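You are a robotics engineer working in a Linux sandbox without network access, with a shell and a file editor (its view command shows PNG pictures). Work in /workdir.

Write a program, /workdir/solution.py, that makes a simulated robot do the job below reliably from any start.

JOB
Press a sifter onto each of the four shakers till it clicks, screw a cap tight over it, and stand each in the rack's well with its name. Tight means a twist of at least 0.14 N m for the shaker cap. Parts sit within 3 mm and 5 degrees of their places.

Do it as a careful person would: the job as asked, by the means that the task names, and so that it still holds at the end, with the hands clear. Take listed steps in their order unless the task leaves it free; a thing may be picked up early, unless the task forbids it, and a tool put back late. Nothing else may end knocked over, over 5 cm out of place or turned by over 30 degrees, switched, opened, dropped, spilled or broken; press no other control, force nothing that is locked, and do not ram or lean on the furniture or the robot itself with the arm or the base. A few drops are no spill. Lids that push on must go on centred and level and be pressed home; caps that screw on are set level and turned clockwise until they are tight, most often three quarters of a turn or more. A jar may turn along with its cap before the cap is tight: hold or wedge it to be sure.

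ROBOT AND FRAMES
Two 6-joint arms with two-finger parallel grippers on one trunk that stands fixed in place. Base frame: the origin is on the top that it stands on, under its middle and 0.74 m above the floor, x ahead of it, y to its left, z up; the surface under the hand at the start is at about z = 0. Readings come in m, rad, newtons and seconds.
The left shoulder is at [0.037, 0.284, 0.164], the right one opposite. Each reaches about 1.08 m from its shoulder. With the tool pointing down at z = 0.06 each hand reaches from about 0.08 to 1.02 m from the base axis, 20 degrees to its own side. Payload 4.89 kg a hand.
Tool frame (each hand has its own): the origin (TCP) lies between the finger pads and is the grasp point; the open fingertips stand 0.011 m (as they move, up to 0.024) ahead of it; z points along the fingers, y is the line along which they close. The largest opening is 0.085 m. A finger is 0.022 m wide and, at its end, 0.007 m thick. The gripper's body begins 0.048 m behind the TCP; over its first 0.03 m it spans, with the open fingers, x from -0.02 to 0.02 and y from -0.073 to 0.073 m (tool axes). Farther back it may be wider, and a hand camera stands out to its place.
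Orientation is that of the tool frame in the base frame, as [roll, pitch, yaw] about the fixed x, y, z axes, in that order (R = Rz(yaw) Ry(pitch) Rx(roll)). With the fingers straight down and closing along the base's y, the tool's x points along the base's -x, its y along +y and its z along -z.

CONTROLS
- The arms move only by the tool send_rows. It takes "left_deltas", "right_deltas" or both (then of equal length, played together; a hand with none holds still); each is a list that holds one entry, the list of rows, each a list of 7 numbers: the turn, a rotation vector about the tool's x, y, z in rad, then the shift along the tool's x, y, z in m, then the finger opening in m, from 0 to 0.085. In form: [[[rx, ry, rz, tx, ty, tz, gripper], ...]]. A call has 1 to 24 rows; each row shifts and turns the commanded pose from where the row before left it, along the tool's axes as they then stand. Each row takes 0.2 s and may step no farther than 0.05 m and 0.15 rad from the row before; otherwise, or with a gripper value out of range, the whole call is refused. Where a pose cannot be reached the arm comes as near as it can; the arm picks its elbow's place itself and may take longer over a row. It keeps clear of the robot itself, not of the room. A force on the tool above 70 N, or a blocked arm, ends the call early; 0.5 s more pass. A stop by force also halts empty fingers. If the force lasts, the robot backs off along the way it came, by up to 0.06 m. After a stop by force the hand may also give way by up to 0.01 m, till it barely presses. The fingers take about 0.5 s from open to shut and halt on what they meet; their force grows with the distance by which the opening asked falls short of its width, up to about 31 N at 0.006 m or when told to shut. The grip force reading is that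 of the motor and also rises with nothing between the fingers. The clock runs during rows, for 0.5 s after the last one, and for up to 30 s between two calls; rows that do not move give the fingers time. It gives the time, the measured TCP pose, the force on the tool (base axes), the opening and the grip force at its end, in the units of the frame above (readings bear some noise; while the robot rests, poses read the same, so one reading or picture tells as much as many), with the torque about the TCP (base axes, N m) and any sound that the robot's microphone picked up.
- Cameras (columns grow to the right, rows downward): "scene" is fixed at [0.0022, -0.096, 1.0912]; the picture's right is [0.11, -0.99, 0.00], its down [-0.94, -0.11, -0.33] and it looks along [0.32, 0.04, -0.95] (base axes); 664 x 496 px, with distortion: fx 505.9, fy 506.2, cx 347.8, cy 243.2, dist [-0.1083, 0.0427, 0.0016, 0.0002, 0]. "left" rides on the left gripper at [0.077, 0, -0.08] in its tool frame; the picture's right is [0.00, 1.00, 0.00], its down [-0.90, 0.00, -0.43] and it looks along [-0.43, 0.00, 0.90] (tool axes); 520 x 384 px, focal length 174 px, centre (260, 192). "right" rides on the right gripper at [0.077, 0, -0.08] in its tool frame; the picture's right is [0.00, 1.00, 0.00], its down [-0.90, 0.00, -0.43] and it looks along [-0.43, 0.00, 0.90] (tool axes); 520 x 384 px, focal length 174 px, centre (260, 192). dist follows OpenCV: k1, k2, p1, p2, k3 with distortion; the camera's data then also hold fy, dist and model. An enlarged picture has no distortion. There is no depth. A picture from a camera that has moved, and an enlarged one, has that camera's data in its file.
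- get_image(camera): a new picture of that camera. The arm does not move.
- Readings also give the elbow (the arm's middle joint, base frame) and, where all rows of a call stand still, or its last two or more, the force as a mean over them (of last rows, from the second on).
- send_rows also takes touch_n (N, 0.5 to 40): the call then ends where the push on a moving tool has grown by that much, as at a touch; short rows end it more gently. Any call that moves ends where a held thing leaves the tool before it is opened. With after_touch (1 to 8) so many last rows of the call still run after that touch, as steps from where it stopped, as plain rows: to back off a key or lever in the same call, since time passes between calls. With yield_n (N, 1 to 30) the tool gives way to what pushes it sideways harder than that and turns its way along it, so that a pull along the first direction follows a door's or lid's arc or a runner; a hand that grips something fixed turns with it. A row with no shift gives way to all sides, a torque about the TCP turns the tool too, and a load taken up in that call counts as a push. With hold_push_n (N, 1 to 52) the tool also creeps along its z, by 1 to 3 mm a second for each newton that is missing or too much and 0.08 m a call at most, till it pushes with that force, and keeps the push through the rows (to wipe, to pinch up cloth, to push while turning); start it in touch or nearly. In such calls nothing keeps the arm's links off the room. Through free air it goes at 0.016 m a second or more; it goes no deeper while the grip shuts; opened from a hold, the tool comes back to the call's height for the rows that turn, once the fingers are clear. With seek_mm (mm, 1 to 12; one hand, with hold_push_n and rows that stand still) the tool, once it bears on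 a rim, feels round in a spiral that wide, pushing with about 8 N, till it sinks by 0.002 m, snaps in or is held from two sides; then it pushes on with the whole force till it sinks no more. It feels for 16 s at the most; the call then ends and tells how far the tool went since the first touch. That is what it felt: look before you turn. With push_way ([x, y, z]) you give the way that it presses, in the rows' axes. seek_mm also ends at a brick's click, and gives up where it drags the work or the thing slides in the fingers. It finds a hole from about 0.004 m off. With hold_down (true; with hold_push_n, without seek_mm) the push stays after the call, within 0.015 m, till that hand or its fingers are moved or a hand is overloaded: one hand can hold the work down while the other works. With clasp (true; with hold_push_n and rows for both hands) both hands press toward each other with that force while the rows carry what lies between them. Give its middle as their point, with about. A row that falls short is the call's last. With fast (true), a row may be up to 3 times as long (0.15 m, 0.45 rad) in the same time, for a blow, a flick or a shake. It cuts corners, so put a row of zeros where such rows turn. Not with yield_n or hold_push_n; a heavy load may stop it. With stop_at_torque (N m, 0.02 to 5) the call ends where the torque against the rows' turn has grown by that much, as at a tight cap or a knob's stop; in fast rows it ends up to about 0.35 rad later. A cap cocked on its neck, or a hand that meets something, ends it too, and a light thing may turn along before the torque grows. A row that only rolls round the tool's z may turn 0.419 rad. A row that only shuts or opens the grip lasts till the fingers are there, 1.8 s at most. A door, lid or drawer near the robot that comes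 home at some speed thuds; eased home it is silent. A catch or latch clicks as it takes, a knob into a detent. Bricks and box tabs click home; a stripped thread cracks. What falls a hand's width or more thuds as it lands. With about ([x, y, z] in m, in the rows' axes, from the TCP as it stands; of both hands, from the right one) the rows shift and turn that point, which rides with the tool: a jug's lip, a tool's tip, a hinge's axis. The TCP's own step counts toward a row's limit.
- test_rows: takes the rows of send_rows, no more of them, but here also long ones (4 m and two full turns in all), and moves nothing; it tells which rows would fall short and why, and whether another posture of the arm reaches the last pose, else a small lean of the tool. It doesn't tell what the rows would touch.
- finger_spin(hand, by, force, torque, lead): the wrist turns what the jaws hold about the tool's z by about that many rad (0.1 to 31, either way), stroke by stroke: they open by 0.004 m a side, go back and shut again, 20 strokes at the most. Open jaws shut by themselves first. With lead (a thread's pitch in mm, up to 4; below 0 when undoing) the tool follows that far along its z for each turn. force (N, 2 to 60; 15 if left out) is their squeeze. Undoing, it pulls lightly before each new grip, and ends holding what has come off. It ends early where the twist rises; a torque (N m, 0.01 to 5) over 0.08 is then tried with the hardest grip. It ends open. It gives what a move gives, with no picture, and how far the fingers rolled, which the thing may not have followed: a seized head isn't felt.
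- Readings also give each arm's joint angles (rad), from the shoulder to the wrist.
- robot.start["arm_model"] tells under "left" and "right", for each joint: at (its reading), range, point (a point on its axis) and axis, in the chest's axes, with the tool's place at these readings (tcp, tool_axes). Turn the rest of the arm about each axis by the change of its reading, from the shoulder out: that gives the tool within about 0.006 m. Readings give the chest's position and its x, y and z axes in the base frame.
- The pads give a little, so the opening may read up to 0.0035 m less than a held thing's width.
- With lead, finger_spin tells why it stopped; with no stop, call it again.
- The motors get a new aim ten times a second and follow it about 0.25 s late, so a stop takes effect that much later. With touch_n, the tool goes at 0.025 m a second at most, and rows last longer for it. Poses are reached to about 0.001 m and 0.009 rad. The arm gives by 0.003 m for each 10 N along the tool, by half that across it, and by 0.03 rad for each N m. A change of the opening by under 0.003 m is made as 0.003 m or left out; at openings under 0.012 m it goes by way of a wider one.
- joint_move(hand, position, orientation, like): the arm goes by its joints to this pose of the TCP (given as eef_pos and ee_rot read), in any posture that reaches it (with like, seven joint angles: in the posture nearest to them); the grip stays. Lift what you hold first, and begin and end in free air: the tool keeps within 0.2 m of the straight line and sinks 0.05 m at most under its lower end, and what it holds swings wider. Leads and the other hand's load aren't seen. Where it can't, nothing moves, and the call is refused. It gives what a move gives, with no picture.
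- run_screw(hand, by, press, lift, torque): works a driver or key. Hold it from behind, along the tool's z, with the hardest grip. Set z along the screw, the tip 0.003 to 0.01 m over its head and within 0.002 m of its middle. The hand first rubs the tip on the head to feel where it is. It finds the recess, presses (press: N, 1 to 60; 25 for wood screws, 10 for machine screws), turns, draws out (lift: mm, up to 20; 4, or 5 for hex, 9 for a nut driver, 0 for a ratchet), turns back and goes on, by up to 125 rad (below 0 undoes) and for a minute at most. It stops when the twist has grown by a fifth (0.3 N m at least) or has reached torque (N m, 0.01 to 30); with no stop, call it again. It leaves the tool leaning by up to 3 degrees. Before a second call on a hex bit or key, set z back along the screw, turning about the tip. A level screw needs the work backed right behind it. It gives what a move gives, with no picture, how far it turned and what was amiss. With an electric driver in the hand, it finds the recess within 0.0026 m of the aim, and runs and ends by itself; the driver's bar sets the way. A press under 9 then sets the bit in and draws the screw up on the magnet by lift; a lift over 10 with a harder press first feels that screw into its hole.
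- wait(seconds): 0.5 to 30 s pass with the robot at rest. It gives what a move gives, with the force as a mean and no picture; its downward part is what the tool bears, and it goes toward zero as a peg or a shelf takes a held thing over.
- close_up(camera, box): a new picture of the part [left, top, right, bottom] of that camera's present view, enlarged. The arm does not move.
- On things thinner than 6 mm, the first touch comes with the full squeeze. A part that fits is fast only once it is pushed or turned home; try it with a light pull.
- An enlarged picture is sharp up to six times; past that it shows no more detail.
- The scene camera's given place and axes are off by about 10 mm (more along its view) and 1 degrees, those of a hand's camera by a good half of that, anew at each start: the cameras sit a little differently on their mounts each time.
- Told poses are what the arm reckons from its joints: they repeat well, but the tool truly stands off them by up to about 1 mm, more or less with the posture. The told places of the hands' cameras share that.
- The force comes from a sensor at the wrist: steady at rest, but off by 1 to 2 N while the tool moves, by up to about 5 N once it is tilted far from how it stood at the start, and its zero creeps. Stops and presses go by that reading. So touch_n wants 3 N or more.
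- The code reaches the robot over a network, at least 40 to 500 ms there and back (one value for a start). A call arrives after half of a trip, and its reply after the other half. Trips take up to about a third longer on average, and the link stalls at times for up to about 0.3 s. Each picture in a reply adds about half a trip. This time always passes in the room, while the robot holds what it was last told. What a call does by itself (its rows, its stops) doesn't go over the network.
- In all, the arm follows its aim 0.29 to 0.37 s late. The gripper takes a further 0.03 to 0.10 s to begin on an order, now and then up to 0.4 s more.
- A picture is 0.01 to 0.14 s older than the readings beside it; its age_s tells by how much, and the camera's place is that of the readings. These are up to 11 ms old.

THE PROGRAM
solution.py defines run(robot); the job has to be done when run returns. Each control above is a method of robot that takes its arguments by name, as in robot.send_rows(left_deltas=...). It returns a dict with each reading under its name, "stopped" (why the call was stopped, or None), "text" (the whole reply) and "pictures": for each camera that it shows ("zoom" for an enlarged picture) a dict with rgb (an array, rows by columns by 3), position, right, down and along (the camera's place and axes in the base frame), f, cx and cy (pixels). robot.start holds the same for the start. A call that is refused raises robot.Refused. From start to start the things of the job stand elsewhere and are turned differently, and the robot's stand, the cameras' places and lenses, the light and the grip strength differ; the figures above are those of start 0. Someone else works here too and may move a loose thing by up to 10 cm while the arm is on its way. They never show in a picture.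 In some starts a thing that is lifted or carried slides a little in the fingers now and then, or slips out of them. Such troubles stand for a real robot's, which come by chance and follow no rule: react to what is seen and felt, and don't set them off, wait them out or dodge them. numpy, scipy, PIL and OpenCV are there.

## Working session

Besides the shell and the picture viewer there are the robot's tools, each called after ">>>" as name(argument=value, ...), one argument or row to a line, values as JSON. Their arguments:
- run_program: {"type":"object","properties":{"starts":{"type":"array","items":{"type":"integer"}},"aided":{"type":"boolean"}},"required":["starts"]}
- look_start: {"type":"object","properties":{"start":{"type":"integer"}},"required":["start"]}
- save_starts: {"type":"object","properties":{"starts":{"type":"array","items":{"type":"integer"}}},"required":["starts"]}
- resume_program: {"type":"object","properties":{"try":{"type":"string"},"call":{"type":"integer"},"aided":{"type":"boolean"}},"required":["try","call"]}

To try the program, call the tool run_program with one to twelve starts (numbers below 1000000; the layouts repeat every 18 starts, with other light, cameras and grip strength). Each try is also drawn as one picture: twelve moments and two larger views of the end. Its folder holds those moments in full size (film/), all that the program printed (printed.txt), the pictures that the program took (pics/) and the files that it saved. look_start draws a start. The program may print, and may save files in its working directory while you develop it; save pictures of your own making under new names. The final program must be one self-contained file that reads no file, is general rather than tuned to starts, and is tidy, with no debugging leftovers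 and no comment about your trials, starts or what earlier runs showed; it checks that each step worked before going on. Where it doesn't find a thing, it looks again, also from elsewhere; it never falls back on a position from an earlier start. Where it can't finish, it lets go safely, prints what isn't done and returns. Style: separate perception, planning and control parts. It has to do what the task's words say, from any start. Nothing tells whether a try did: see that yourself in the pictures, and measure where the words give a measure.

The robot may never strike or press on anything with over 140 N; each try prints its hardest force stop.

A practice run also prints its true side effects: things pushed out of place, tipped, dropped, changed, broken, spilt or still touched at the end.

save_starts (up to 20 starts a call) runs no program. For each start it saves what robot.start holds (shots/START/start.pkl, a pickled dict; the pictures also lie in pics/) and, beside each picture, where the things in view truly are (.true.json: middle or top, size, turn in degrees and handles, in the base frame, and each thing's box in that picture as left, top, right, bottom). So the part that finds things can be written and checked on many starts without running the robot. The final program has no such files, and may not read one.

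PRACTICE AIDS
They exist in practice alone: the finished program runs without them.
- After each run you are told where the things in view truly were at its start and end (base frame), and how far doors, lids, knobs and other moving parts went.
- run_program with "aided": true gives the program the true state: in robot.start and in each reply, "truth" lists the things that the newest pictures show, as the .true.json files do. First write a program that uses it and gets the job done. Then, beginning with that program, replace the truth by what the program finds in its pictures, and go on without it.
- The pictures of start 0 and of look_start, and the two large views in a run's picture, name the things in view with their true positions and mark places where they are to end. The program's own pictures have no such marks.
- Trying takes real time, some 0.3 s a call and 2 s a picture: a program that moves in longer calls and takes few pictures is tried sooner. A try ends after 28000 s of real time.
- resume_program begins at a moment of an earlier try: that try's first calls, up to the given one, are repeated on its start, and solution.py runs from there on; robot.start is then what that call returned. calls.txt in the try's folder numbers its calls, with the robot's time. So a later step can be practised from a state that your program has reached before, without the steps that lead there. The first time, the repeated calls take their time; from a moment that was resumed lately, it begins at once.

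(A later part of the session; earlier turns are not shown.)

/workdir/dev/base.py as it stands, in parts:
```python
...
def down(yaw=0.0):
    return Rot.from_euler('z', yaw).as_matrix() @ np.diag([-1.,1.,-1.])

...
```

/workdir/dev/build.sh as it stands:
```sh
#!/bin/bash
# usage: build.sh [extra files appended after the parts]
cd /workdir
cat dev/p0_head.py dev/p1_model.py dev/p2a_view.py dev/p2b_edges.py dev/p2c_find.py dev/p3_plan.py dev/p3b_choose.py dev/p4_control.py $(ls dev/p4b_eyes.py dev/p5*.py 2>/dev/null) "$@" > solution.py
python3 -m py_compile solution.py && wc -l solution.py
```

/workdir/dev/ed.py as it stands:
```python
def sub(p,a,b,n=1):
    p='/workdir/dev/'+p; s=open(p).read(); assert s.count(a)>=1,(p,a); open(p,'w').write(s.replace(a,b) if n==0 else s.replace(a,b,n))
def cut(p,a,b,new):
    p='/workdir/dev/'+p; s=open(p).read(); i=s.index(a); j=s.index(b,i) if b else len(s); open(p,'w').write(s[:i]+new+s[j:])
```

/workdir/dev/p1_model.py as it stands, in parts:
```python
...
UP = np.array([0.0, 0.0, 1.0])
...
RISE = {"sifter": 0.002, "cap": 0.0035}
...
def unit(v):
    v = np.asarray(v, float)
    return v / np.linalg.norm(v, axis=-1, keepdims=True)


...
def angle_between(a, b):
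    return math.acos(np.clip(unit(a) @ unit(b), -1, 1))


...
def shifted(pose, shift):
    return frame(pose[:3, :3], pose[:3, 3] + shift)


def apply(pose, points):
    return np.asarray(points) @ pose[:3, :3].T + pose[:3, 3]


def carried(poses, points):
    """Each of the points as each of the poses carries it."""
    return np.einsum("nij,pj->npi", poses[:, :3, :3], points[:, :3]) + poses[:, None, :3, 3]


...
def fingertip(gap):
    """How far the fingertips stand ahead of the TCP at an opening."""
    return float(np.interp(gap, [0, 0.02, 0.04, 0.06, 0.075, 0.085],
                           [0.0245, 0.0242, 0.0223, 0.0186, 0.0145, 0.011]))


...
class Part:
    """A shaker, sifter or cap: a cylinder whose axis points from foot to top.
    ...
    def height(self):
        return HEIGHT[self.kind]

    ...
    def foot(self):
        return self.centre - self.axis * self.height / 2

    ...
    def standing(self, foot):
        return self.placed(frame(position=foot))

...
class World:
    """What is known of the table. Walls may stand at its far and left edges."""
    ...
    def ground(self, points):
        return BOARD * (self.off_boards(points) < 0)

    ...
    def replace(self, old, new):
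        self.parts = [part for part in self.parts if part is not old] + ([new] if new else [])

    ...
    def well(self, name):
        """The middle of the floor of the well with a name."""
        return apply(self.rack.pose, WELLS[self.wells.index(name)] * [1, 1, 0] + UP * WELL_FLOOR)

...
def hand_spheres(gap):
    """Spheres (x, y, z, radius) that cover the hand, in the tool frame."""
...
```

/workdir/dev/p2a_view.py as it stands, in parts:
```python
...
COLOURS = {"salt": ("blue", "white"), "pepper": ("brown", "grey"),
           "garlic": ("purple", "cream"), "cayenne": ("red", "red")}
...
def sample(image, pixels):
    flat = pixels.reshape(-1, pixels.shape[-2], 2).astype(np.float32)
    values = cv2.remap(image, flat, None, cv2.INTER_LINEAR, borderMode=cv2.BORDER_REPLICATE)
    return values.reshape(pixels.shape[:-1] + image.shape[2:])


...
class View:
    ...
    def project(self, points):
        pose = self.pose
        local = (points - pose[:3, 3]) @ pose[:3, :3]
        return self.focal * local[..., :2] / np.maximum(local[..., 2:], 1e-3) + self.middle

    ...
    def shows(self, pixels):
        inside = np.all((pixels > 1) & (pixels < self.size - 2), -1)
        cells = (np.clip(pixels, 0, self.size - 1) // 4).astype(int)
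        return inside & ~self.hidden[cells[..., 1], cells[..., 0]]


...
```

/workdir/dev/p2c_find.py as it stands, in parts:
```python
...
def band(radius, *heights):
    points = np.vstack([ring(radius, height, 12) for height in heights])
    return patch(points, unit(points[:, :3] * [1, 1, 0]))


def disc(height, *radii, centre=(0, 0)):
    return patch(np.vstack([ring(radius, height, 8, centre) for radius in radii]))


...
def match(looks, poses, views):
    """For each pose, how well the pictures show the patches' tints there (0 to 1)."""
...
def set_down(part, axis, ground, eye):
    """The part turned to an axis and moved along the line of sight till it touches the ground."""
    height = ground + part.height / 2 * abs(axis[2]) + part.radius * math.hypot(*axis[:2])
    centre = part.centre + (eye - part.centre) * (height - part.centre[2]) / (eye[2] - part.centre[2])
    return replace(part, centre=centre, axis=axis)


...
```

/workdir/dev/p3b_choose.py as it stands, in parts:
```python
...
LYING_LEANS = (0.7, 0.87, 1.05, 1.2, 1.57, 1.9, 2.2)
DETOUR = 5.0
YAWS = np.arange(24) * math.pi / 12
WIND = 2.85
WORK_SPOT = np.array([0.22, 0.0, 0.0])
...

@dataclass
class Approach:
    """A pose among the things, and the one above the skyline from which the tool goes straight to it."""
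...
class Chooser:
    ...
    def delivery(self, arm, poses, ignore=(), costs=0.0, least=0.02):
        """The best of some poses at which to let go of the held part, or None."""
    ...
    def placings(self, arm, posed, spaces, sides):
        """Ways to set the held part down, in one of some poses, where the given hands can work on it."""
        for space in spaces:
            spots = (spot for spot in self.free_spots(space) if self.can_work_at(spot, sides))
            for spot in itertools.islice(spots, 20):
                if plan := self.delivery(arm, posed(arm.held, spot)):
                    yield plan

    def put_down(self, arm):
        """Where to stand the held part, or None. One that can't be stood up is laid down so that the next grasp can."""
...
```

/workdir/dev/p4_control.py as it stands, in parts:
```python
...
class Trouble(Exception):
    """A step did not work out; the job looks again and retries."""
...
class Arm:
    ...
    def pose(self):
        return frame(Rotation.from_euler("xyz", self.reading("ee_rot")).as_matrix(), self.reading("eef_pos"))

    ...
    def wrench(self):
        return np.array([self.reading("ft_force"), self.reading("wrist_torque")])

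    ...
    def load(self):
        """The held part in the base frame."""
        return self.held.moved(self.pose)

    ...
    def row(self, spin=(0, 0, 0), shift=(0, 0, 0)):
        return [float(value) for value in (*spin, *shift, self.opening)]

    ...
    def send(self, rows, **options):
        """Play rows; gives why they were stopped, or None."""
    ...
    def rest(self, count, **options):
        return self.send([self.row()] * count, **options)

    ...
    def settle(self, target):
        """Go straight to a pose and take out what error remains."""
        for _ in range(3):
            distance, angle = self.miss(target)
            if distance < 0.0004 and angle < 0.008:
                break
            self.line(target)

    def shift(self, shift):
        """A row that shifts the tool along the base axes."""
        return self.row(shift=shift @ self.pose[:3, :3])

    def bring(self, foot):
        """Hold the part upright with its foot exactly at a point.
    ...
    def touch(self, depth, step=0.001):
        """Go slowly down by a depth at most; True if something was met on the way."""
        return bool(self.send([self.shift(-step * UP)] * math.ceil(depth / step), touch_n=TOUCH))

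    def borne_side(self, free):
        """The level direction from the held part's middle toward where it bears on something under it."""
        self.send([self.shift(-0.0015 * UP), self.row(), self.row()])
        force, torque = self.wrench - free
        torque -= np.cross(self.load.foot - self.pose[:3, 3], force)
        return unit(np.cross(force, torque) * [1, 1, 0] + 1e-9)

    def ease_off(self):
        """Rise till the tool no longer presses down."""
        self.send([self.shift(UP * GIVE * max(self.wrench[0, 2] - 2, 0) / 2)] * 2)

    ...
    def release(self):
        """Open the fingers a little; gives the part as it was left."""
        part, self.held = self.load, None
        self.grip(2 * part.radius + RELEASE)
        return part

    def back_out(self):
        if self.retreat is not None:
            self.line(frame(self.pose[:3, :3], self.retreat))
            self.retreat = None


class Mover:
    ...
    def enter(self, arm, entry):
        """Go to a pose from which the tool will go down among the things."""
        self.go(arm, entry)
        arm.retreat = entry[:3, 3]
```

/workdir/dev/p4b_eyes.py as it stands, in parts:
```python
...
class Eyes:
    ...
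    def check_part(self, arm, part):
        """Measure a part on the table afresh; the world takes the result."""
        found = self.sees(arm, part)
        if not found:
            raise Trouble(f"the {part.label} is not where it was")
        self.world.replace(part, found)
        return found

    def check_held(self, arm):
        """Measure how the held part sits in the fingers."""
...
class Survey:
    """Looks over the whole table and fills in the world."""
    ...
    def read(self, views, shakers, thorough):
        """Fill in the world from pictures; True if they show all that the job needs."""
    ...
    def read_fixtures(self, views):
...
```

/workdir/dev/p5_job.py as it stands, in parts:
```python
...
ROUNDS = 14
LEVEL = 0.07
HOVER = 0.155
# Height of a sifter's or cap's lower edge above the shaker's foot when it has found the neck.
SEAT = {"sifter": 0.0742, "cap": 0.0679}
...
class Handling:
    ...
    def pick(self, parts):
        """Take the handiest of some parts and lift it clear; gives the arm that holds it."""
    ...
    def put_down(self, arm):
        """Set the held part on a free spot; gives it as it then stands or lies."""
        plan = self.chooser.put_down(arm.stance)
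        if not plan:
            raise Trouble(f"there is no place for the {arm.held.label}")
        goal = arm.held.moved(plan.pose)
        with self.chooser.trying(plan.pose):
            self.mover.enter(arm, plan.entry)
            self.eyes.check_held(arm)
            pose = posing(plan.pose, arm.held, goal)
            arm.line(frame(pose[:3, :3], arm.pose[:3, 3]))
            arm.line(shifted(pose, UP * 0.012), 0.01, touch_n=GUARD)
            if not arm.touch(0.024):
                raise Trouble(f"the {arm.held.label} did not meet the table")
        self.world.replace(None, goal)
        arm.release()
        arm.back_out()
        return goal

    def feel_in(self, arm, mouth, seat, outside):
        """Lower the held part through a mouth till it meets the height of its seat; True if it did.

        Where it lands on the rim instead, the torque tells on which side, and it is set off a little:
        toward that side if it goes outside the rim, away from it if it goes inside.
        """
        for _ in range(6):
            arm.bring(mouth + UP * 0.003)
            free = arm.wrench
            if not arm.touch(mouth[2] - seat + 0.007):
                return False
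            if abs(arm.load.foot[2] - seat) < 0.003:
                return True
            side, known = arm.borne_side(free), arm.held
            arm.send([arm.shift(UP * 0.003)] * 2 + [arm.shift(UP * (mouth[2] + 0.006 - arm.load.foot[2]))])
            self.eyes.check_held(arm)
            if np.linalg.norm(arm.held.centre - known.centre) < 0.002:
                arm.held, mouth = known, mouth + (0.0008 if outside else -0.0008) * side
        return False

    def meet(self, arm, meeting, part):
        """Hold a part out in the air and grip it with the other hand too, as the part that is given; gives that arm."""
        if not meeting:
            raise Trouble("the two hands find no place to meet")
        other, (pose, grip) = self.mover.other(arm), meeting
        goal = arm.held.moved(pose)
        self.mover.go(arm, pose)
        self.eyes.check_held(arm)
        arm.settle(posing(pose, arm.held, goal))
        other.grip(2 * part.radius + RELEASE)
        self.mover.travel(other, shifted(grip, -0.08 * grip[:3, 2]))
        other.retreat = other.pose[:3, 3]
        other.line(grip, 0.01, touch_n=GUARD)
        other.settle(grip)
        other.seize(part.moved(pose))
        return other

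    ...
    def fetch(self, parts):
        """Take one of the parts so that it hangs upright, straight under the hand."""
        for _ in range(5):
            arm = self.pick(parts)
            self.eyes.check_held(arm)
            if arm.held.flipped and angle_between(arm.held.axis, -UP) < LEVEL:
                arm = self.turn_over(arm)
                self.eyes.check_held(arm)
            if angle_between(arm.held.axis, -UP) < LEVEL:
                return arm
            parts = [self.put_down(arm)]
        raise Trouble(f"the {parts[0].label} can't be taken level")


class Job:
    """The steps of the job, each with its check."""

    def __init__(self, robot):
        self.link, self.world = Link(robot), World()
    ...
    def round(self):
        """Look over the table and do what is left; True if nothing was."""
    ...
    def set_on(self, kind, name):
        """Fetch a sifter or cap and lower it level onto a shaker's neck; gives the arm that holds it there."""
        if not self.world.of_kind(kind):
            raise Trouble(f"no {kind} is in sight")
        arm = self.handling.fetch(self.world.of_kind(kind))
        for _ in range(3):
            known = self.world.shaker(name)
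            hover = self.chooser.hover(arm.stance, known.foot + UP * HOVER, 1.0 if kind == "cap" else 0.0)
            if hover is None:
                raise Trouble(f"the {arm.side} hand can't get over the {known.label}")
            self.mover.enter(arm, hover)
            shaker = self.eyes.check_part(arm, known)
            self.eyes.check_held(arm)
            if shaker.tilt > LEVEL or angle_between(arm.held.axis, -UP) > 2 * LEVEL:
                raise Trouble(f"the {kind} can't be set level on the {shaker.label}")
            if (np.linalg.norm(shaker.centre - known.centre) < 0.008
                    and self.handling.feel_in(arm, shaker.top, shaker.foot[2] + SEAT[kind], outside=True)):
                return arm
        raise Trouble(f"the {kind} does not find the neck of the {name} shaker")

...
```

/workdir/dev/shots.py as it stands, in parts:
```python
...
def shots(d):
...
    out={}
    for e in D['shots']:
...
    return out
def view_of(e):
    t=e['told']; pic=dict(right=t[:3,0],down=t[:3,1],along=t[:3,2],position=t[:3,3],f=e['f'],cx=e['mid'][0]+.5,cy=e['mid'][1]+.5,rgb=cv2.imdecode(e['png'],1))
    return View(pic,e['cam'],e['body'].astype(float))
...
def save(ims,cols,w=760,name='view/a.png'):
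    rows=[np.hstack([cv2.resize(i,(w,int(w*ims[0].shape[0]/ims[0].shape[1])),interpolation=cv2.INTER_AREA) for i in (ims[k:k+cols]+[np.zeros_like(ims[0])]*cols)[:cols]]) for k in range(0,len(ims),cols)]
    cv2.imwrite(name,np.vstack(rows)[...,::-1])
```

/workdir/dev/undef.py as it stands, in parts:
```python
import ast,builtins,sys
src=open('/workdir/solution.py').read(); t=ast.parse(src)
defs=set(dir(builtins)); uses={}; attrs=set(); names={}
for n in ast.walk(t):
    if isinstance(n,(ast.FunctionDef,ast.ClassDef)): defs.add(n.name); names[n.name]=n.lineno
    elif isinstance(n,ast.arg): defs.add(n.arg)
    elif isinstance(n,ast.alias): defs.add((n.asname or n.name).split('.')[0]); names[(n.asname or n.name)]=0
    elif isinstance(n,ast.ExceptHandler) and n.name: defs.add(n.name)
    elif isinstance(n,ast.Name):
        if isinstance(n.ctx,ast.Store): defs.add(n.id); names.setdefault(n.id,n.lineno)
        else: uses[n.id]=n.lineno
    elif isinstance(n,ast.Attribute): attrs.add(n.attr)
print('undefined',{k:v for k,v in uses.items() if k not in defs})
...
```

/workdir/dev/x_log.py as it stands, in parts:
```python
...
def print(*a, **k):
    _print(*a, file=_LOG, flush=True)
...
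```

>>> resume_program(
  try="020_start42",
  call=69,
  aided=true,
)

```text
start 42: the program ran to its end; ended at 297 s after 80 calls; force stops 0; side effects: shaker salt sifter is still touched; shaker garlic is still touched; picture: runs/021_start42/film.png
truly, at the start (base frame, m): shaker rack middle [0.35, 0.04, 0.014], turned -90.0 degrees; salt shaker middle [0.366, -0.449, 0.022], turned -170.0 degrees; pepper shaker middle [0.561, 0.346, 0.022], turned -97.0 degrees; garlic shaker middle [0.2, -0.079, 0.04], turned 68.0 degrees; cayenne shaker middle [0.138, 0.286, 0.022], turned 85.0 degrees; sifter middle [0.24, -0.193, 0.015], turned -143.0 degrees; shaker cap middle [0.42, -0.232, 0.022], turned -176.0 degrees; sifter middle [0.478, 0.517, 0.005], turned -112.0 degrees; shaker cap middle [0.222, 0.473, 0.018], turned -137.0 degrees; sifter middle [0.286, -0.4, 0.015], turned 33.0 degrees; shaker cap middle [0.337, -0.179, 0.022], turned 100.0 degrees; sifter middle [0.243, 0.295, 0.015], turned -89.0 degrees; shaker cap middle [0.479, 0.452, 0.022], turned -96.0 degrees; leaflet middle [0.605, 0.04, 0.133], turned -90.0 degrees; green board middle [0.355, 0.342, 0.005], turned -97.0 degrees; green board middle [0.35, -0.262, 0.005], turned -79.0 degrees
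truly, at the end (base frame, m): shaker rack middle [0.35, 0.04, 0.014], turned -90.0 degrees; salt shaker middle [0.366, -0.449, 0.022], turned -170.0 degrees; pepper shaker middle [0.561, 0.346, 0.022], turned -97.0 degrees; garlic shaker middle [0.199, -0.082, 0.054], turned 89.0 degrees; cayenne shaker middle [0.138, 0.286, 0.022], turned 85.0 degrees; sifter middle [0.199, -0.082, 0.094], turned -126.0 degrees; shaker cap middle [0.42, -0.232, 0.022], turned -176.0 degrees; sifter middle [0.478, 0.517, 0.005], turned -112.0 degrees; shaker cap middle [0.222, 0.473, 0.018], turned -137.0 degrees; sifter middle [0.286, -0.4, 0.015], turned 33.0 degrees; shaker cap middle [0.337, -0.179, 0.022], turned 100.0 degrees; sifter middle [0.243, 0.295, 0.015], turned -89.0 degrees; shaker cap middle [0.479, 0.452, 0.022], turned -96.0 degrees; green board middle [0.35, -0.262, 0.005], turned -79.0 degrees; green board middle [0.355, 0.342, 0.005], turned -97.0 degrees; leaflet middle [0.605, 0.04, 0.133], turned -90.0 degrees
8  0.03] r [-9.7, -4.3, -2.6]
  F [-1.  -1.6  7.8] T [-0.04  0.15  0.02] r [-18.9, -4.2, -3.3]
  seek stopped in row 1 (right hand): it sank and bears again, or is held from two sides; the commanded pose is now the measured one 12.4 [198.2, -80.7, 72.8] [[0.0, 0.3, 2.7], [-0.03, -0.03, 0.01]] ["right joints allow a turn about the tool's z of: [3.316, -2.793]", 'the right tool went since the first touch: [-0.0025, -0.0028, -0.0064]', 'stopped in row 1 (right hand): it sank and bears again, or is held from two sides; the commanded pose is now the measured one']
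   [('gar', [0.197, -0.081, 0.04], 0), ('sif', [0.197, -0.081, 0.079], 3)]
   [('gar', [0.197, -0.081, 0.04], 0), ('sif', [0.196, -0.082, 0.095], 3)]
OFF (-2, 0) touch [198.4, -80.4, 72.2]
  F [-1.1 -1.2  7.3] T [ 0.01 -0.01 -0.01] r [1.1, 0.5, 0.2]
  F [-1.  -1.4  7.7] T [0.04 0.03 0.  ] r [-3.2, 4.9, 0.5]
  F [-0.6 -1.4  7.7] T [0.06 0.06 0.  ] r [-8.0, 7.4, 0.7]
  seek None 16.8 [198.0, -82.8, 72.0] [[-0.8, 1.6, 8.7], [-0.01, -0.07, 0.01]] ["right joints allow a turn about the tool's z of: [3.316, -2.793]", 'the right tool went since the first touch: [-0.0005, -0.0023, 0.0]']
   [('gar', [0.197, -0.083, 0.04], 1), ('sif', [0.197, -0.083, 0.08], 5)]
   [('gar', [0.197, -0.083, 0.04], 0), ('sif', [0.196, -0.083, 0.096], 6)]
OFF (0, -2) touch [200.2, -81.7, 76.6]
  F [-2.4  1.5  6.5] T [ 0.06  0.14 -0.01] r [-18.6, 6.8, -8.4]
  F [-2.2  1.6  6.1] T [ 0.03  0.15 -0.01] r [-20.2, 4.2, -8.4]
  F [-2.1  1.2  5.5] T [ 0.09  0.14 -0.01] r [-21.2, 13.5, -11.1]
  seek None 16.9 [202.6, -81.1, 71.9] [[-2.7, -1.0, 9.9], [0.05, 0.1, 0.02]] ["right joints allow a turn about the tool's z of: [3.316, -2.793]", 'the right tool went since the first touch: [0.0021, 0.0007, -0.0037]']
   [('gar', [0.201, -0.082, 0.04], 1), ('sif', [0.201, -0.081, 0.08], 6)]
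   [('gar', [0.202, -0.082, 0.056], 1), ('sif', [0.202, -0.081, 0.096], 6)]
OFF (1.2, 1.2) touch [201.2, -79.2, 72.3]
  F [-1.3 -0.1  9.2] T [-0.06  0.01  0.01] r [-1.5, -5.8, -0.3]
  F [-0.6 -0.6  8.7] T [-0.01 -0.13  0.01] r [14.9, -1.6, 0.9]
  F [-1.  -0.3  8.9] T [-0.08 -0.17 -0.  ] r [18.8, -9.0, 1.8]
  seek None 16.9 [200.8, -80.3, 72.0] [[-1.5, 0.7, 5.3], [0.01, -0.03, -0.01]] ["right joints allow a turn about the tool's z of: [3.316, -2.618]", 'the right tool went since the first touch: [-0.0004, -0.0017, 0.0]']
   [('gar', [0.199, -0.081, 0.04], 1), ('sif', [0.2, -0.081, 0.08], 6)]
   [('gar', [0.199, -0.082, 0.054], 1), ('sif', [0.199, -0.082, 0.094], 6)]
```

```bash
cd /workdir; head -c 3600 runs/021_start42/printed.txt
```

```text
[('gar', [0.2, -0.079, 0.04], 0), ('sif', [0.199, -0.08, 0.089], 0)]
OFF (2, 0) touch [202.1, -79.5, 78.5]
  F [-0.7 -0.1  0.2] T [ 0.04 -0.1   0.01] r [36.2, 22.3, 138.0]
  F [-0.9 -0.2 -0. ] T [ 0.06 -0.13  0.01] r [-1.7, 7.6, 146.7]
  F [-0.9  0.   0.3] T [ 0.01 -0.13  0.01] r [41.9, 11.5, 125.6]
time_s: 146.0
left_eef_pos: [0.4506, 0.381, 0.3493]
left_ee_rot: [3.138, -0.003, -3.14]
left_ft_force: [0.3, -0.1, -0.2]
left_mean force: [0.01, 0.07, -0.32]
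left_wrist_torque: [0.01, 0.03, 0.01]
left_finger_gap: 0.0852
left_gripper_force: 0.0
left_joint angles: [-0.246, -0.29, 0.0, 1.81, 1.517, 1.576, -0.244]
left_elbow: [-0.056, 0.384, 0.571]
right_eef_pos: [0.2011, -0.0794, 0.0962]
right_ee_rot: [-3.14, -0.019, -2.016]
right_ft_force: [-0.6, 0.0, 1.0]
right_mean force: [-0.5, -0.14, 0.73]
right_wrist_torque: [0.01, -0.05, 0.01]
right_finger_gap: 0.0377
right_gripper_force: 41.0
right_joint angles: [0.81, -0.136, 0.0, 2.382, 2.229, 1.578, -0.316]
right_elbow: [0.015, -0.4571, 0.585]
right joints allow a turn about the tool's z of: [3.316, -2.618]
chest position: [-0.0001, -0.0, 0.1639]
chest axes: [[1.0, 0.0, 0.0], [0.0, 1.0, 0.0], [0.0, 0.0, 1.0]]
  seek None 17.5 [198.3, -80.8, 73.2] [[-2.4, 2.4, 6.8], [0.03, 0.08, -0.01]] ["right joints allow a turn about the tool's z of: [3.316, -2.618]", 'the right tool went since the first touch: [-0.0031, -0.0017, 0.0007]']
   [('gar', [0.196, -0.081, 0.041], 2), ('sif', [0.197, -0.081, 0.079], 1)]
   [('gar', [0.197, -0.081, 0.04], 0), ('sif', [0.197, -0.083, 0.093], 1)]
OFF (0, 2) touch [199.8, -78.8, 79.1]
  F [-1.2 -1.4  8.2] T [-0.01  0.12  0.02] r [-14.1, -0.9, -2.2]
  F [-1.5 -1.7  8.4] T [-0.04  0.08  0.03] r [-9.7, -4.3, -2.6]
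  F [-1.  -1.6  7.8] T [-0.04  0.15  0.02] r [-18.9, -4.2, -3.3]
  seek stopped in row 1 (right hand): it sank and bears again, or is held from two sides; the commanded pose is now the measured one 12.4 [198.2, -80.7, 72.8] [[0.0, 0.3, 2.7], [-0.03, -0.03, 0.01]] ["right joints allow a turn about the tool's z of: [3.316, -2.793]", 'the right tool went since the first touch: [-0.0025, -0.0028, -0.0064]', 'stopped in row 1 (right hand): it sank and bears again, or is held from two sides; the commanded pose is now the measured one']
   [('gar', [0.197, -0.081, 0.04], 0), ('sif', [0.197, -0.081, 0.079], 3)]
   [('gar', [0.197, -0.081, 0.04], 0), ('sif', [0.196, -0.082, 0.095], 3)]
OFF (-2, 0) touch [198.4, -80.4, 72.2]
  F [-1.1 -1.2  7.3] T [ 0.01 -0.01 -0.01] r [1.1, 0.5, 0.2]
  F [-1.  -1.4  7.7] T [0.04 0.03 0.  ] r [-3.2, 4.9, 0.5]
  F [-0.6 -1.4  7.7] T [0.06 0.06 0.  ] r [-8.0, 7.4, 0.7]
  seek None 16.8 [198.0, -82.8, 72.0] [[-0.8, 1.6, 8.7], [-0.01, -0.07, 0.01]] ["right joints allow a turn about the tool's z of: [3.316, -2.793]", 'the right tool went since the first touch: [-0.0005, -0.0023, 0.0]']
   [('gar', [0.197, -0.083, 0.04], 1), ('sif', [0.197, -0.083, 0.08], 5)]
   [('gar', [0.197, -0.083, 0.04], 0), ('sif', [0.196, -0.083, 0.096], 6)]
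OFF (0, -2) touch [200.2, -81.7, 76.6]
  F [-2.4  1.5  6.5] T [ 0.06  0.14 -0.01] r [-18.6, 6.8, -8.4]
  F [-2.2  1.6  6.1] T [ 0.03  0.15 -0.01] r [-20.2, 4.2, -8.4]
  F [-2.1  1.2  5.5] T [ 0.09  0.14 -0.01] r [-21.2, 13.5, -11.1]
  seek None 16.9 [202.6, -81.1, 71.9] [[-2.7, -1.0, 9.9], [0.05, 0.1, 0.02]] ["right joints allow a turn about the tool's z of: [3.316, -2.793]", 'the right tool went since the first touch: [0.0021, 0.0007, -0.0037]']
   [('gar', [0.201, -0.082, 0.04], 1), ('sif', [0.201, -0.081, 0.08], 6)]
   [('gar', [0.202, -0.082, 0.056], 1), ('sif', [0.202, -0.081, 0.096], 6)]
OFF (1.2, 1.2) touch [201.
```

```bash
cd /workdir
python3 - <<'E'
exec(open('/workdir/dev/ed.py').read())
# planning: belief about the mouth
sub('p3b_choose.py','''@dataclass
class Approach:''','''def sparing_fingers(poses, held, ground):
    """The poses, raised a little where the fingertips would meet the ground before a sifter or cap does."""
    hand = hand_spheres(2 * held.radius)
    lowest = np.min(carried(poses, hand)[0, :, 2] - hand[:, 3])
    rise = 0.0 if held.kind == "shaker" else np.clip(ground + 0.001 - lowest, 0, 0.015)
    return np.array([shifted(pose, UP * rise) for pose in poses])


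def hangs_well(held, lean=LEVEL):
    """Whether a held part is upright under the hand, in the middle of the pads and neither too deep nor too shallow."""
    under = held.foot[2] - fingertip(2 * held.radius)
    return (angle_between(held.axis, -UP) < lean and abs(held.centre[0]) < 0.005 + 0.003 * (held.kind == "shaker")
            and -0.002 < under < held.height - 0.004 + sum(RISE[kind] for kind in held.fitted))


class Search:
    """Where a mouth may truly lie, round the place where it was seen; each touch on its rim narrows that down."""

    def __init__(self, seen):
        line = np.linspace(-0.0036, 0.0036, 37)
        self.places = seen + np.stack(np.meshgrid(line, line, [0]), -1)[:, :, 0]
        self.odds = np.exp(-np.sum((self.places - seen) ** 2, -1) / (2 * 0.0011 ** 2))

    def best(self):
        return self.places.reshape(-1, 3)[ndimage.gaussian_filter(self.odds, 2).argmax()]

    def missed(self, place, hint):
        """The part met the rim at a place. The hint points toward the mouth, the longer the surer."""
        offsets = (self.places - place)[..., :2]
        distances = np.linalg.norm(offsets, axis=-1) + 1e-6
        self.odds *= np.interp(distances, (0.0003, 0.0008), (0.1, 1)) * np.exp(offsets @ hint[:2] / distances)


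@dataclass
class Approach:''')
sub('p3b_choose.py','''                if plan := self.delivery(arm, posed(arm.held, spot)):''','''                if plan := self.delivery(arm, sparing_fingers(posed(arm.held, spot), arm.held, spot[2])):''')
sub('p3b_choose.py','''DETOUR = 5.0
''','''DETOUR = 5.0
LEVEL = 0.07
''')
sub('p5_job.py','''LEVEL = 0.07
''','')
cut('p4_control.py','''    def borne_side(self, free):''','''    def ease_off(self):''','''    def steady_wrench(self):
        """The force on the tool and the torque about the held part's foot, as the mean of a few readings."""
        readings = []
        for _ in range(2):
            self.rest(2)
            readings.append(self.wrench)
        force, torque = np.mean(readings, 0)
        return np.array([force, torque - np.cross(self.load.foot - self.pose[:3, 3], force)])

    def sink(self, height):
        """Lower the held part till it bears on something; True if its foot is then at about a height."""
        for _ in range(3):
            free = self.wrench[0, 2]
            if not self.touch(self.load.foot[2] - height + 0.004):
                raise Trouble(f"the {self.held.label} met nothing")
            if abs(self.load.foot[2] - height) < 0.002:
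                return True
            self.send([self.shift(-0.002 * UP), self.row(), self.row()])
            if self.wrench[0, 2] - free > 2:
                break
        return abs(self.load.foot[2] - height) < 0.003

''')
cut('p5_job.py','''    def feel_in(self, arm, mouth, seat, outside):''','''    def meet(self, arm, meeting, part):''','''    def feel_in(self, arm, mouth, seat, outside):
        """Lower the held part through a mouth till it meets the height of its seat; True if it did.

        Where it lands on the rim instead, the torque hints on which side. The mouth lies toward that side
        if the part goes outside the rim, and away from it if the part goes inside.
        """
        search = Search(mouth)
        for _ in range(10):
            arm.bring(search.best() + UP * 0.003)
            if arm.sink(seat):
                return True
            place, known, borne = arm.load.foot, arm.held, arm.steady_wrench()
            arm.send([arm.shift(UP * 0.003)] * 2 + [arm.shift(UP * (mouth[2] + 0.004 - place[2]))])
            hint = np.cross(UP, (borne - arm.steady_wrench())[1]) / 0.06
            search.missed(place, (1 if outside else -1) * hint / max(1, np.linalg.norm(hint) / 1.5))
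            self.eyes.check_held(arm)
            if np.linalg.norm(arm.held.centre - known.centre) > 0.002 or angle_between(arm.held.axis, known.axis) > 0.04:
                break
            arm.held = known
        return False

''')
sub('p5_job.py','''            if angle_between(arm.held.axis, -UP) < LEVEL:
                return arm
            parts''','''            if hangs_well(arm.held):
                return arm
            parts''')
sub('p5_job.py','''        for _ in range(5):
            arm = self.pick(parts)''','''        for _ in range(6):
            arm = self.pick(parts)''')
cut('p5_job.py','''        for _ in range(3):
            known = self.world.shaker(name)''','''        raise Trouble(f"the {kind} does not find''','''        for _ in range(5):
            known = self.world.shaker(name)
            hover = self.chooser.hover(arm.stance, known.foot + UP * HOVER, 1.0 if kind == "cap" else 0.0)
            if hover is None:
                raise Trouble(f"the {arm.side} hand can't get over the {known.label}")
            self.mover.enter(arm, hover)
            shaker = self.eyes.check_part(arm, known)
            self.eyes.check_held(arm)
            if shaker.tilt > LEVEL:
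                raise Trouble(f"the {shaker.label} does not stand level")
            if not hangs_well(arm.held, 2 * LEVEL):
                arm = self.handling.fetch([self.handling.put_down(arm)])
            elif (np.linalg.norm(shaker.centre - known.centre) < 0.008
                    and self.handling.feel_in(arm, shaker.top, shaker.foot[2] + SEAT[kind], outside=True)):
                return arm
''')
sub('p5_job.py','''        self.world.replace(None, goal)
        arm.release()
        arm.back_out()
        return goal''','''        goal = set_down(goal, goal.axis, self.world.ground(goal.centre), goal.centre + UP)
        self.world.replace(None, goal)
        arm.release()
        arm.back_out()
        return goal''')
E
grep -h "touch True" runs/01[78]*/log.txt | grep "shaker foot" | sed 's/.*foot \[[^,]*, [^,]*, \([^]]*\)\].*/\1/' | sort -n | tr '\n' ' '; echo; grep -h "touch True" runs/01[78]*/log.txt | grep "sifter foot" | sed 's/.*foot \[[^,]*, [^,]*, \([^]]*\)\].*/\1/' | sort -n | tr '\n' ' '; echo;  grep -h "touch True" runs/01[78]*/log.txt | grep "cap foot" | sed 's/.*foot \[[^,]*, [^,]*, \([^]]*\)\].*/\1/' | sort -n | tr '\n' ' '; grep -h "touch False" runs/01[78]*/log.txt | head
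```

```text
-1.2 -0.4 -0.3 -0.2 -0.2 -0.1 -0.1 -0.1 -0.1 -0.1 -0.0 0.1 0.1 0.1 0.1 0.1 0.2 0.2 0.2 0.3 0.3 0.3 0.3 0.4 0.4 0.4 0.4 0.5 0.6 0.6 0.6 0.6 0.8 0.8 0.8 0.9 1.0 1.1 4.4 4.7 5.9 6.4 7.1 7.1 7.5 7.6 7.6 7.7 7.7 7.7 7.7 7.7 7.8 7.8 7.8 7.9 7.9 7.9 7.9 7.9 8.0 8.0 8.0 8.0 8.0 8.0 8.0 8.0 8.1 8.2 8.2 8.2 8.2 8.3 8.4 8.4 8.4 8.4 8.4 8.5 8.5 8.5 8.5 8.5 8.6 8.6 8.6 8.7 8.8 8.8 8.9 8.9 9.2 9.2 21.2 21.3 21.3 21.3 21.5 21.5 21.6 21.7 21.7 21.7 21.8 21.8 21.9 21.9 21.9 21.9 21.9 21.9 21.9 22.0 22.0 22.0 22.0 22.0 22.1 22.1 22.7 25.0 32.1 
-1.0 -0.7 -0.3 -0.2 -0.1 0.0 0.1 0.2 0.2 0.3 0.4 0.5 0.6 1.2 1.6 1.9 2.0 2.1 2.6 5.9 18.9 71.6 72.8 73.0 73.0 73.0 73.0 73.0 73.1 73.2 73.2 73.2 73.2 73.2 73.2 73.2 73.2 73.3 73.3 73.3 73.3 73.3 73.3 73.4 73.4 73.4 73.4 73.5 73.5 73.5 73.5 73.5 73.5 73.6 73.6 73.6 73.6 73.7 73.7 73.9 74.0 74.0 74.0 74.1 74.2 74.7 74.7 74.9 75.1 77.1 78.0 78.0 78.1 78.2 78.3 78.4 78.4 78.5 78.6 78.6 78.6 78.6 78.6 78.7 79.5 80.8 81.5 83.2 
-0.1 -0.0 0.1 0.2 0.2 0.2 0.3 0.4 0.4 0.5 0.5 0.6 0.7 0.9 1.1 1.5 3.2 33.1 67.3 68.2 68.2 68.3 68.3 68.3 68.3 68.3 68.3 68.3 68.3 68.4 68.4 68.4 68.4 68.4 68.4 68.4 68.4 68.4 68.5 68.5 68.5 68.5 68.5 68.5 68.6 68.6 68.6 68.6 68.6 68.6 68.6 68.8 68.8 68.8 68.9 68.9 68.9 68.9 68.9 69.0 69.0 69.1 69.2 69.2 69.5 69.5 69.7 78.2 80.5 80.7 80.8 80.9 80.9 81.1 81.2 81.3 81.5 81.6 81.9 82.2 
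```

```bash
cd /workdir; dev/build.sh dev/x_log.py; python3 dev/undef.py; cat dev/t_survey.py; cat dev/shots.py; sed -n 1,151p dev/p2a_view.py
```

```text
2451 solution.py
undefined {}
unused {}
# replay the surveys of logged runs: t_survey.py thorough(0/1) RUN...
exec(open('dev/shots.py').read())
exec(open('dev/p4b_eyes.py').read())
import re,types
from multiprocessing import Pool
TH=bool(int(sys.argv[1]))
def job(d):
    S=shots(d); out=[]; fitted={n:() for n in COLOURS}; wells=(); k=0; lo=0
    for l in open(f'runs/{d}/log.txt'):
        if m:=re.match(r'\s+\[(\d+) t\d+\] == round',l): lo=int(m[1])
        if m:=re.match(r'\s+\[\d+ t\d+\] == (start_cap) (\w+)',l): fitted[m[2]]=('sifter',); cur=m[2]
        if re.match(r'\s+\[\d+ t\d+\] == tighten',l): fitted[cur]=('sifter','cap')
        if m:=re.match(r'\s+\[(\d+) t\d+\] survey',l):
            k+=1
            if k>4 or d=="018_start3": break
            E=[e for n,e in S.items() if lo<n<=int(m[1]) and e['tool'][2,3]>.2]; V=[view_of(e) for e in E]
            held=[e['held'] for e in E if e['held']][:1]
            for e,v in zip(E,V):
                if e['held']: hide_part([v],e['held'].moved(e['tool'])); v.robot=v.hidden
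            W=World(wells=wells); arms={i:types.SimpleNamespace(held=h) for i,h in enumerate(held)}
            sv=Survey(types.SimpleNamespace(world=W),types.SimpleNamespace(arms=arms),None); sv.calibrated=True; t=time.time()
            ok=sv.read(V,[Part('shaker',np.zeros(3),UP,n,f) for n,f in fitted.items()],TH); wells=W.wells
            T=[t for e in E for t in e['truth'] if t['size'][0]<.1]; bad=''
            for p in W.parts:
                c=[t for t in T if tpart(t).label==p.label]
                if not c: bad+=f' ?{p.label}'; continue
                t0=min(c,key=lambda t:np.linalg.norm(p.centre-t['centre'])); er=np.linalg.norm(p.centre-t0['centre'])
                if er>.008 or p.lying!=(60<t0['tilt']<120): bad+=f" {p.label}{'L'*p.lying}{p.centre.round(3).tolist()} off {er*1000:.0f}"
            out.append(f"{d[1:]} {m[1]} v{len(V)} {'ok' if ok else 'INCOMPLETE '+' '.join(p.label[:3] for p in W.parts)}{bad}")
    return out
with Pool(2) as P: R=sum(P.map(job,[d[5:] for a in sys.argv[2:] for d in sorted(glob.glob(f'runs/{a}'))],1),[])
print('\n'.join(r for r in R if not r.endswith(' ok')),f'\n{len(R)} surveys')
import sys; sys.path.insert(0,'/workdir/dev')
from lab import *
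def shots(d):
    D=pickle.load(open(f'runs/{d}/shots.pkl','rb')); cams={s:Camera(**c) for s,c in D['cams'].items()}
    out={}
    for e in D['shots']:
        e['held']=e['held'] and Part(**{k:x for k,x in e['held'].items() if k!='flipped'}); e['cam']=cams[e['side']]; out[e['n']]=e
    return out
def view_of(e):
    t=e['told']; pic=dict(right=t[:3,0],down=t[:3,1],along=t[:3,2],position=t[:3,3],f=e['f'],cx=e['mid'][0]+.5,cy=e['mid'][1]+.5,rgb=cv2.imdecode(e['png'],1))
    return View(pic,e['cam'],e['body'].astype(float))
def overlay(v,part,k=2,col=(255,0,255),im=None):
    shape=SHAPES[" ".join([part.kind,*part.fitted[-1:]])]; pose=part.pose
    pts=apply(pose,shape.outline(apply(np.linalg.inv(pose),v.eye))[:,:3]); pts=pts[v.shows(v.project(pts))]
    return draw(v,pts,col,im,k)
def gamma(v,g=.55):
    v.rgb=255*(v.rgb/255)**g; return v
def save(ims,cols,w=760,name='view/a.png'):
    rows=[np.hstack([cv2.resize(i,(w,int(w*ims[0].shape[0]/ims[0].shape[1])),interpolation=cv2.INTER_AREA) for i in (ims[k:k+cols]+[np.zeros_like(ims[0])]*cols)[:cols]]) for k in range(0,len(ims),cols)]
    cv2.imwrite(name,np.vstack(rows)[...,::-1])

# ============================================================================
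# Perception
# ============================================================================

# Surfaces as log brightness, red over green and blue over green, relative to the table's wood: mean and spread.
TINTS = {
    "wood": ((0, 0, 0), (1.0, 0.06, 0.08)),
    "board": ((0.1, -0.30, 0.09), (1.0, 0.07, 0.08)),
    "well": ((-0.55, -0.02, 0.09), (0.45, 0.10, 0.12)),
    "white": ((0.45, -0.19, 0.22), (0.5, 0.07, 0.11)),
    "dark": ((-0.6, -0.18, 0.25), (0.6, 0.09, 0.12)),
    "blue": ((-0.1, -0.43, 0.56), (1.0, 0.17, 0.20)),
    "purple": ((-0.1, -0.01, 0.64), (1.0, 0.12, 0.24)),
    "red": ((-0.2, 0.54, 0.12), (1.0, 0.38, 0.14)),
    "brown": ((-0.25, 0.12, -0.17), (0.6, 0.07, 0.10)),
    "cream": ((0.1, -0.11, 0), (0.7, 0.07, 0.08)),
    "grey": ((-0.3, -0.12, 0.15), (0.5, 0.08, 0.09)),
}
# Label and filling of each shaker; the rack's tags have the labels' colours.
COLOURS = {"salt": ("blue", "white"), "pepper": ("brown", "grey"),
           "garlic": ("purple", "cream"), "cayenne": ("red", "red")}


@dataclass
class Camera:
    """A hand camera: how it sits off its told place, and how the table's wood looks to it."""

    error: np.ndarray = field(default_factory=lambda: np.zeros(6))
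    wood: np.ndarray = None


def nudge(change):
    return frame(turn(change[3:]), change[:3])


def sample(image, pixels):
    flat = pixels.reshape(-1, pixels.shape[-2], 2).astype(np.float32)
    values = cv2.remap(image, flat, None, cv2.INTER_LINEAR, borderMode=cv2.BORDER_REPLICATE)
    return values.reshape(pixels.shape[:-1] + image.shape[2:])


def tone_of(rgb):
    level = np.log(rgb + 6)
    return np.stack([level.mean(-1), level[..., 0] - level[..., 1], level[..., 2] - level[..., 1]], -1)


def likeness(tone, tint, loose=1.0):
    """How well tones match a tint, from 0 to 1."""
    if tint == "holes":
        return tone[..., 3]
    if tint == "tag":
        return np.max([likeness(tone, label) for label in ("blue", "purple", "red")], 0)
    mean, spread = np.float32(TINTS[tint])
    return 1 / (1 + np.sum(np.square((tone[..., :3] - mean) / (spread * loose)), -1) ** 3)


class View:
    """One picture of a hand camera. Its masks have one cell for 4 by 4 pixels."""

    def __init__(self, picture, camera, body):
        self.camera = camera
        self.told = frame(np.column_stack([picture[key] for key in ("right", "down", "along")]), picture["position"])
        self.focal, self.middle = picture["f"], np.array([picture["cx"], picture["cy"]]) - 0.5
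        self.rgb = picture["rgb"].astype(np.float32)
        self.size = np.array(self.rgb.shape[1::-1])
        self.cells = np.stack(np.meshgrid(*(np.arange(1.5, size, 4) for size in self.size)), -1)
        self.body = body
        self.unmask()

    def unmask(self):
        """Hide only what the robot covers."""
        self.robot = self.hidden = self.covered(self.body)

    @property
    def pose(self):
        return self.told @ nudge(self.camera.error)

    @property
    def eye(self):
        return self.pose[:3, 3]

    def tone(self):
        """Tones with the colour cast and the shadows taken out; the fourth channel marks small holes in white."""
        rgb = cv2.GaussianBlur(self.rgb, (0, 0), 0.8)
        tone = tone_of(rgb) - self.camera.wood
        sunlit_wood = (rgb[..., 0] > 250) & (rgb[..., 2] < rgb[..., 1] - 30)
        tone[sunlit_wood] = tone[sunlit_wood] * [1, 0, 0]
        coarse = sample(tone, self.cells)
        light, known = np.zeros_like(coarse), np.zeros_like(coarse)
        for tint in ("wood", "board"):
            ground = (likeness(coarse, tint, 1.8) > 0.5) & ~self.robot
            light[ground], known[ground] = coarse[ground] - TINTS[tint][0], 1
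        blur = 0.025 * self.focal / self.eye[2] / 4
        light, known = (ndimage.gaussian_filter(layer, (blur, blur, 0)) for layer in (light, known))
        tone -= cv2.resize(light / (known + 0.04), tuple(self.size))
        width = 2 * round(0.0045 * self.focal / self.eye[2]) + 1
        sharp = tone_of(self.rgb)[..., 0]
        closed = cv2.morphologyEx(sharp, cv2.MORPH_CLOSE, cv2.getStructuringElement(cv2.MORPH_ELLIPSE, (width, width)))
        pits = np.clip((closed - sharp - 0.08) / 0.15, 0, 1) * likeness(cv2.blur(tone, (width, width)), "white", 1.2)
        return np.dstack([tone, np.clip(cv2.blur(pits, (width, width)) * 12, 0, 1)]).astype(np.float32)

    def project(self, points):
        pose = self.pose
        local = (points - pose[:3, 3]) @ pose[:3, :3]
        return self.focal * local[..., :2] / np.maximum(local[..., 2:], 1e-3) + self.middle

    def rays(self, pixels):
        flat = (pixels - self.middle) / self.focal
        return unit(np.concatenate([flat, np.ones_like(flat[..., :1])], -1)) @ self.pose[:3, :3].T

    def at_height(self, pixels, height):
        rays = self.rays(pixels)
        return self.eye + rays * (height - self.eye[2]) / np.minimum(rays[..., 2:], -1e-3)

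    def covered(self, spheres):
        offset = spheres[:, :3] - self.eye
        distance = np.linalg.norm(offset, axis=1)
        apart = distance > spheres[:, 3] + 0.004
        edge = np.sqrt(1 - (spheres[apart, 3] / distance[apart]) ** 2)
        return (self.rays(self.cells) @ unit(offset[apart]).T > edge).any(-1)

    def hide(self, corners):
        """Mask out a convex thing, given by points round it."""
        pose = self.pose
        corners = np.linspace(corners[:, None], corners[None], 9).reshape(-1, 3)
        corners = corners[(corners - pose[:3, 3]) @ pose[:3, 2] > 0.02]
        if len(corners) > 2:
            hull = cv2.convexHull(np.rint((self.project(corners) - 1.5) / 4).astype(np.int32))
            self.hidden = cv2.fillConvexPoly(self.hidden.astype(np.uint8), hull, 1) > 0

    def shows(self, pixels):
        inside = np.all((pixels > 1) & (pixels < self.size - 2), -1)
        cells = (np.clip(pixels, 0, self.size - 1) // 4).astype(int)
        return inside & ~self.hidden[cells[..., 1], cells[..., 0]]


def wood_tone(views):
    """The commonest warm tone on the table."""
    tones = []
    for view in views:
        ground = view.at_height(view.cells, 0)
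        middle = (np.abs(ground[..., 0] - 0.25) < 0.25) & (np.abs(ground[..., 1]) < 0.5) & ~view.robot
        tones.append(tone_of(sample(view.rgb, view.cells))[middle])
    tones = np.vstack(tones)
    warmth = tones[:, 1] - tones[:, 2]
    wood = np.median(tones[warmth > np.median(warmth)], 0)
    for _ in range(3):
        wood = np.median(tones[likeness(tones - wood, "wood") > 0.3], 0)
    return wood
```

```bash
cd /workdir; cat > dev/t_racked.py <<'E'
# label / lid scores of racked shakers in the last survey of logged runs
exec(open('dev/shots.py').read())
exec(open('dev/p4b_eyes.py').read())
import re,types
from multiprocessing import Pool
def job(d):
    S=shots(d); L=open(f'runs/{d}/log.txt').read()
    if 'Done' not in L: return None
    lo=int(re.findall(r'\[(\d+) t\d+\] == round',L)[-1]); hi=int(re.findall(r'\[(\d+) t\d+\] survey',L)[-1])
    first=int(re.findall(r'\[(\d+) t\d+\] survey',L)[0])
    W=World(); sv=Survey(types.SimpleNamespace(world=W),types.SimpleNamespace(arms={}),None)
    sv.read_fixtures([view_of(e) for n,e in S.items() if n<=first and e['tool'][2,3]>.2])
    E=[e for n,e in S.items() if lo<n<=hi and e['tool'][2,3]>.2][:16]; V=[view_of(e) for e in E]
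    sv.read_fixtures(V)
    pickle.dump((W,E),open(f'/tmp/racked_{d}.pkl','wb'))
    out=d
    for name in COLOURS:
        part=Part('shaker',np.zeros(3),UP,name,('sifter','cap')).standing(W.well(name))
        sc=[match([(band(0.022, 0.029, 0.047), label, 1)], part.pose[None], V)[0] for label,_ in COLOURS.values()]
        lid=match([(disc(part.height + sum(RISE.values()), 0.007, 0.014, 0.019), "dark", 1)], part.pose[None], V)[0]
        out+=f" | {name[:3]} {' '.join('%2.0f'%(s*100) for s in sc)} lid {lid*100:.0f}"
    return out+' '+''.join(n[0] for n in W.wells)
with Pool(2) as P: print('\n'.join(r for r in P.map(job,[d[5:] for a in sys.argv[1:] for d in sorted(glob.glob(f'runs/{a}'))],1) if r))
E
python3 dev/t_racked.py '01[78]*' '020*'
```

```text
017_start3 | sal 30  2  2  3 lid 73 | pep  3  4  3  4 lid 69 | gar  3  2 16  3 lid 78 | cay  2  2  2 56 lid 87 spgc
018_start0 | sal 32  2  3  3 lid 70 | pep  3  3  3  4 lid 68 | gar  3  2 19  3 lid 75 | cay  2  2  2 55 lid 86 spgc
018_start1 | sal 37  2  2  3 lid 72 | pep  3  4  3  4 lid 64 | gar  3  2 13  3 lid 62 | cay  2  2  2 49 lid 72 spgc
018_start10 | sal 27  2  3  3 lid 78 | pep  3  5  3  4 lid 72 | gar  3  2 29  3 lid 79 | cay  2  2  2 60 lid 87 spgc
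018_start11 | sal 25  2  3  3 lid 69 | pep  3  6  3  4 lid 63 | gar  3  2 15  3 lid 74 | cay  2  2  2 54 lid 82 spgc
018_start12 | sal 33  2  2  3 lid 68 | pep  3  3  3  4 lid 75 | gar  3  2 12  3 lid 79 | cay  2  2  2 50 lid 79 spgc
018_start2 | sal 34  2  2  3 lid 81 | pep  3  3  3  4 lid 80 | gar  3  2 17  3 lid 72 | cay  2  2  2 60 lid 87 spgc
018_start4 | sal 17  2  3  3 lid 68 | pep  3  6  3  4 lid 71 | gar  3  2 12  3 lid 69 | cay  2  2  2 50 lid 84 spgc
018_start7 | sal 37  2  2  3 lid 69 | pep  3  3  3  4 lid 78 | gar  3  2 13  4 lid 82 | cay  2  2  2 56 lid 89 spgc
018_start9 | sal 50  2  2  2 lid 75 | pep  3 13  2  4 lid 79 | gar  3  2 31  3 lid 85 | cay  3  2  2 34 lid 92 spgc
020_start5 | sal 16  2  3  3 lid 87 | pep  2  7  2  5 lid 83 | gar  3  2 30  3 lid 75 | cay  2  2  2 83 lid 80 spgc
```

```bash
cd /workdir; cat > /tmp/t.py <<'E'
exec(open('dev/shots.py').read())
ims=[]
for d in ('018_start0','018_start7','020_start5'):
    W,E=pickle.load(open(f'/tmp/racked_{d}.pkl','rb')); V=[view_of(e) for e in E]
    c=W.well('pepper')+UP*.04
    V=[v for v in V if v.shows(v.project(c))]
    V.sort(key=lambda v:-np.linalg.norm((v.eye-c)[:2])/np.linalg.norm(v.eye-c))
    for v in V[:3]:
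        p=v.project(c).astype(int); r=int(v.focal*.09/np.linalg.norm(v.eye-c))
        im=cv2.getRectSubPix((255*(v.rgb/255)**.7).astype(np.uint8),(2*r*4//3,2*r),tuple(map(float,p)))
        ims.append(cv2.resize(im,(400,300),interpolation=cv2.INTER_CUBIC))
        for name in ('pepper',):
            part=Part('shaker',np.zeros(3),UP,name,('sifter','cap')).standing(W.well(name)); s=band(0.022,.029,.047)
            P=apply(part.pose,s[:,:3]); N=s[:,3:]@part.pose[:3,:3].T; w=np.sum(N*unit(v.eye-P),1)>.2
            if w.any(): print(d,np.median(sample(v.tone,v.project(P)[None])[0][w],0).round(2))
save(ims,3,400)
E
python3 /tmp/t.py
```

```text
018_start0 [-0.32 -0.12  0.26  0.03]
018_start0 [-0.19 -0.21  0.23  0.01]
018_start0 [-0.1  -0.2   0.24  0.  ]
018_start7 [-0.31 -0.11  0.25  0.02]
018_start7 [-0.28 -0.22  0.25  0.01]
018_start7 [-0.23 -0.2   0.25  0.  ]
020_start5 [-0.17 -0.19  0.21  0.02]
020_start5 [-0.22 -0.01  0.02  0.02]
020_start5 [-0.29 -0.03  0.04  0.01]
```

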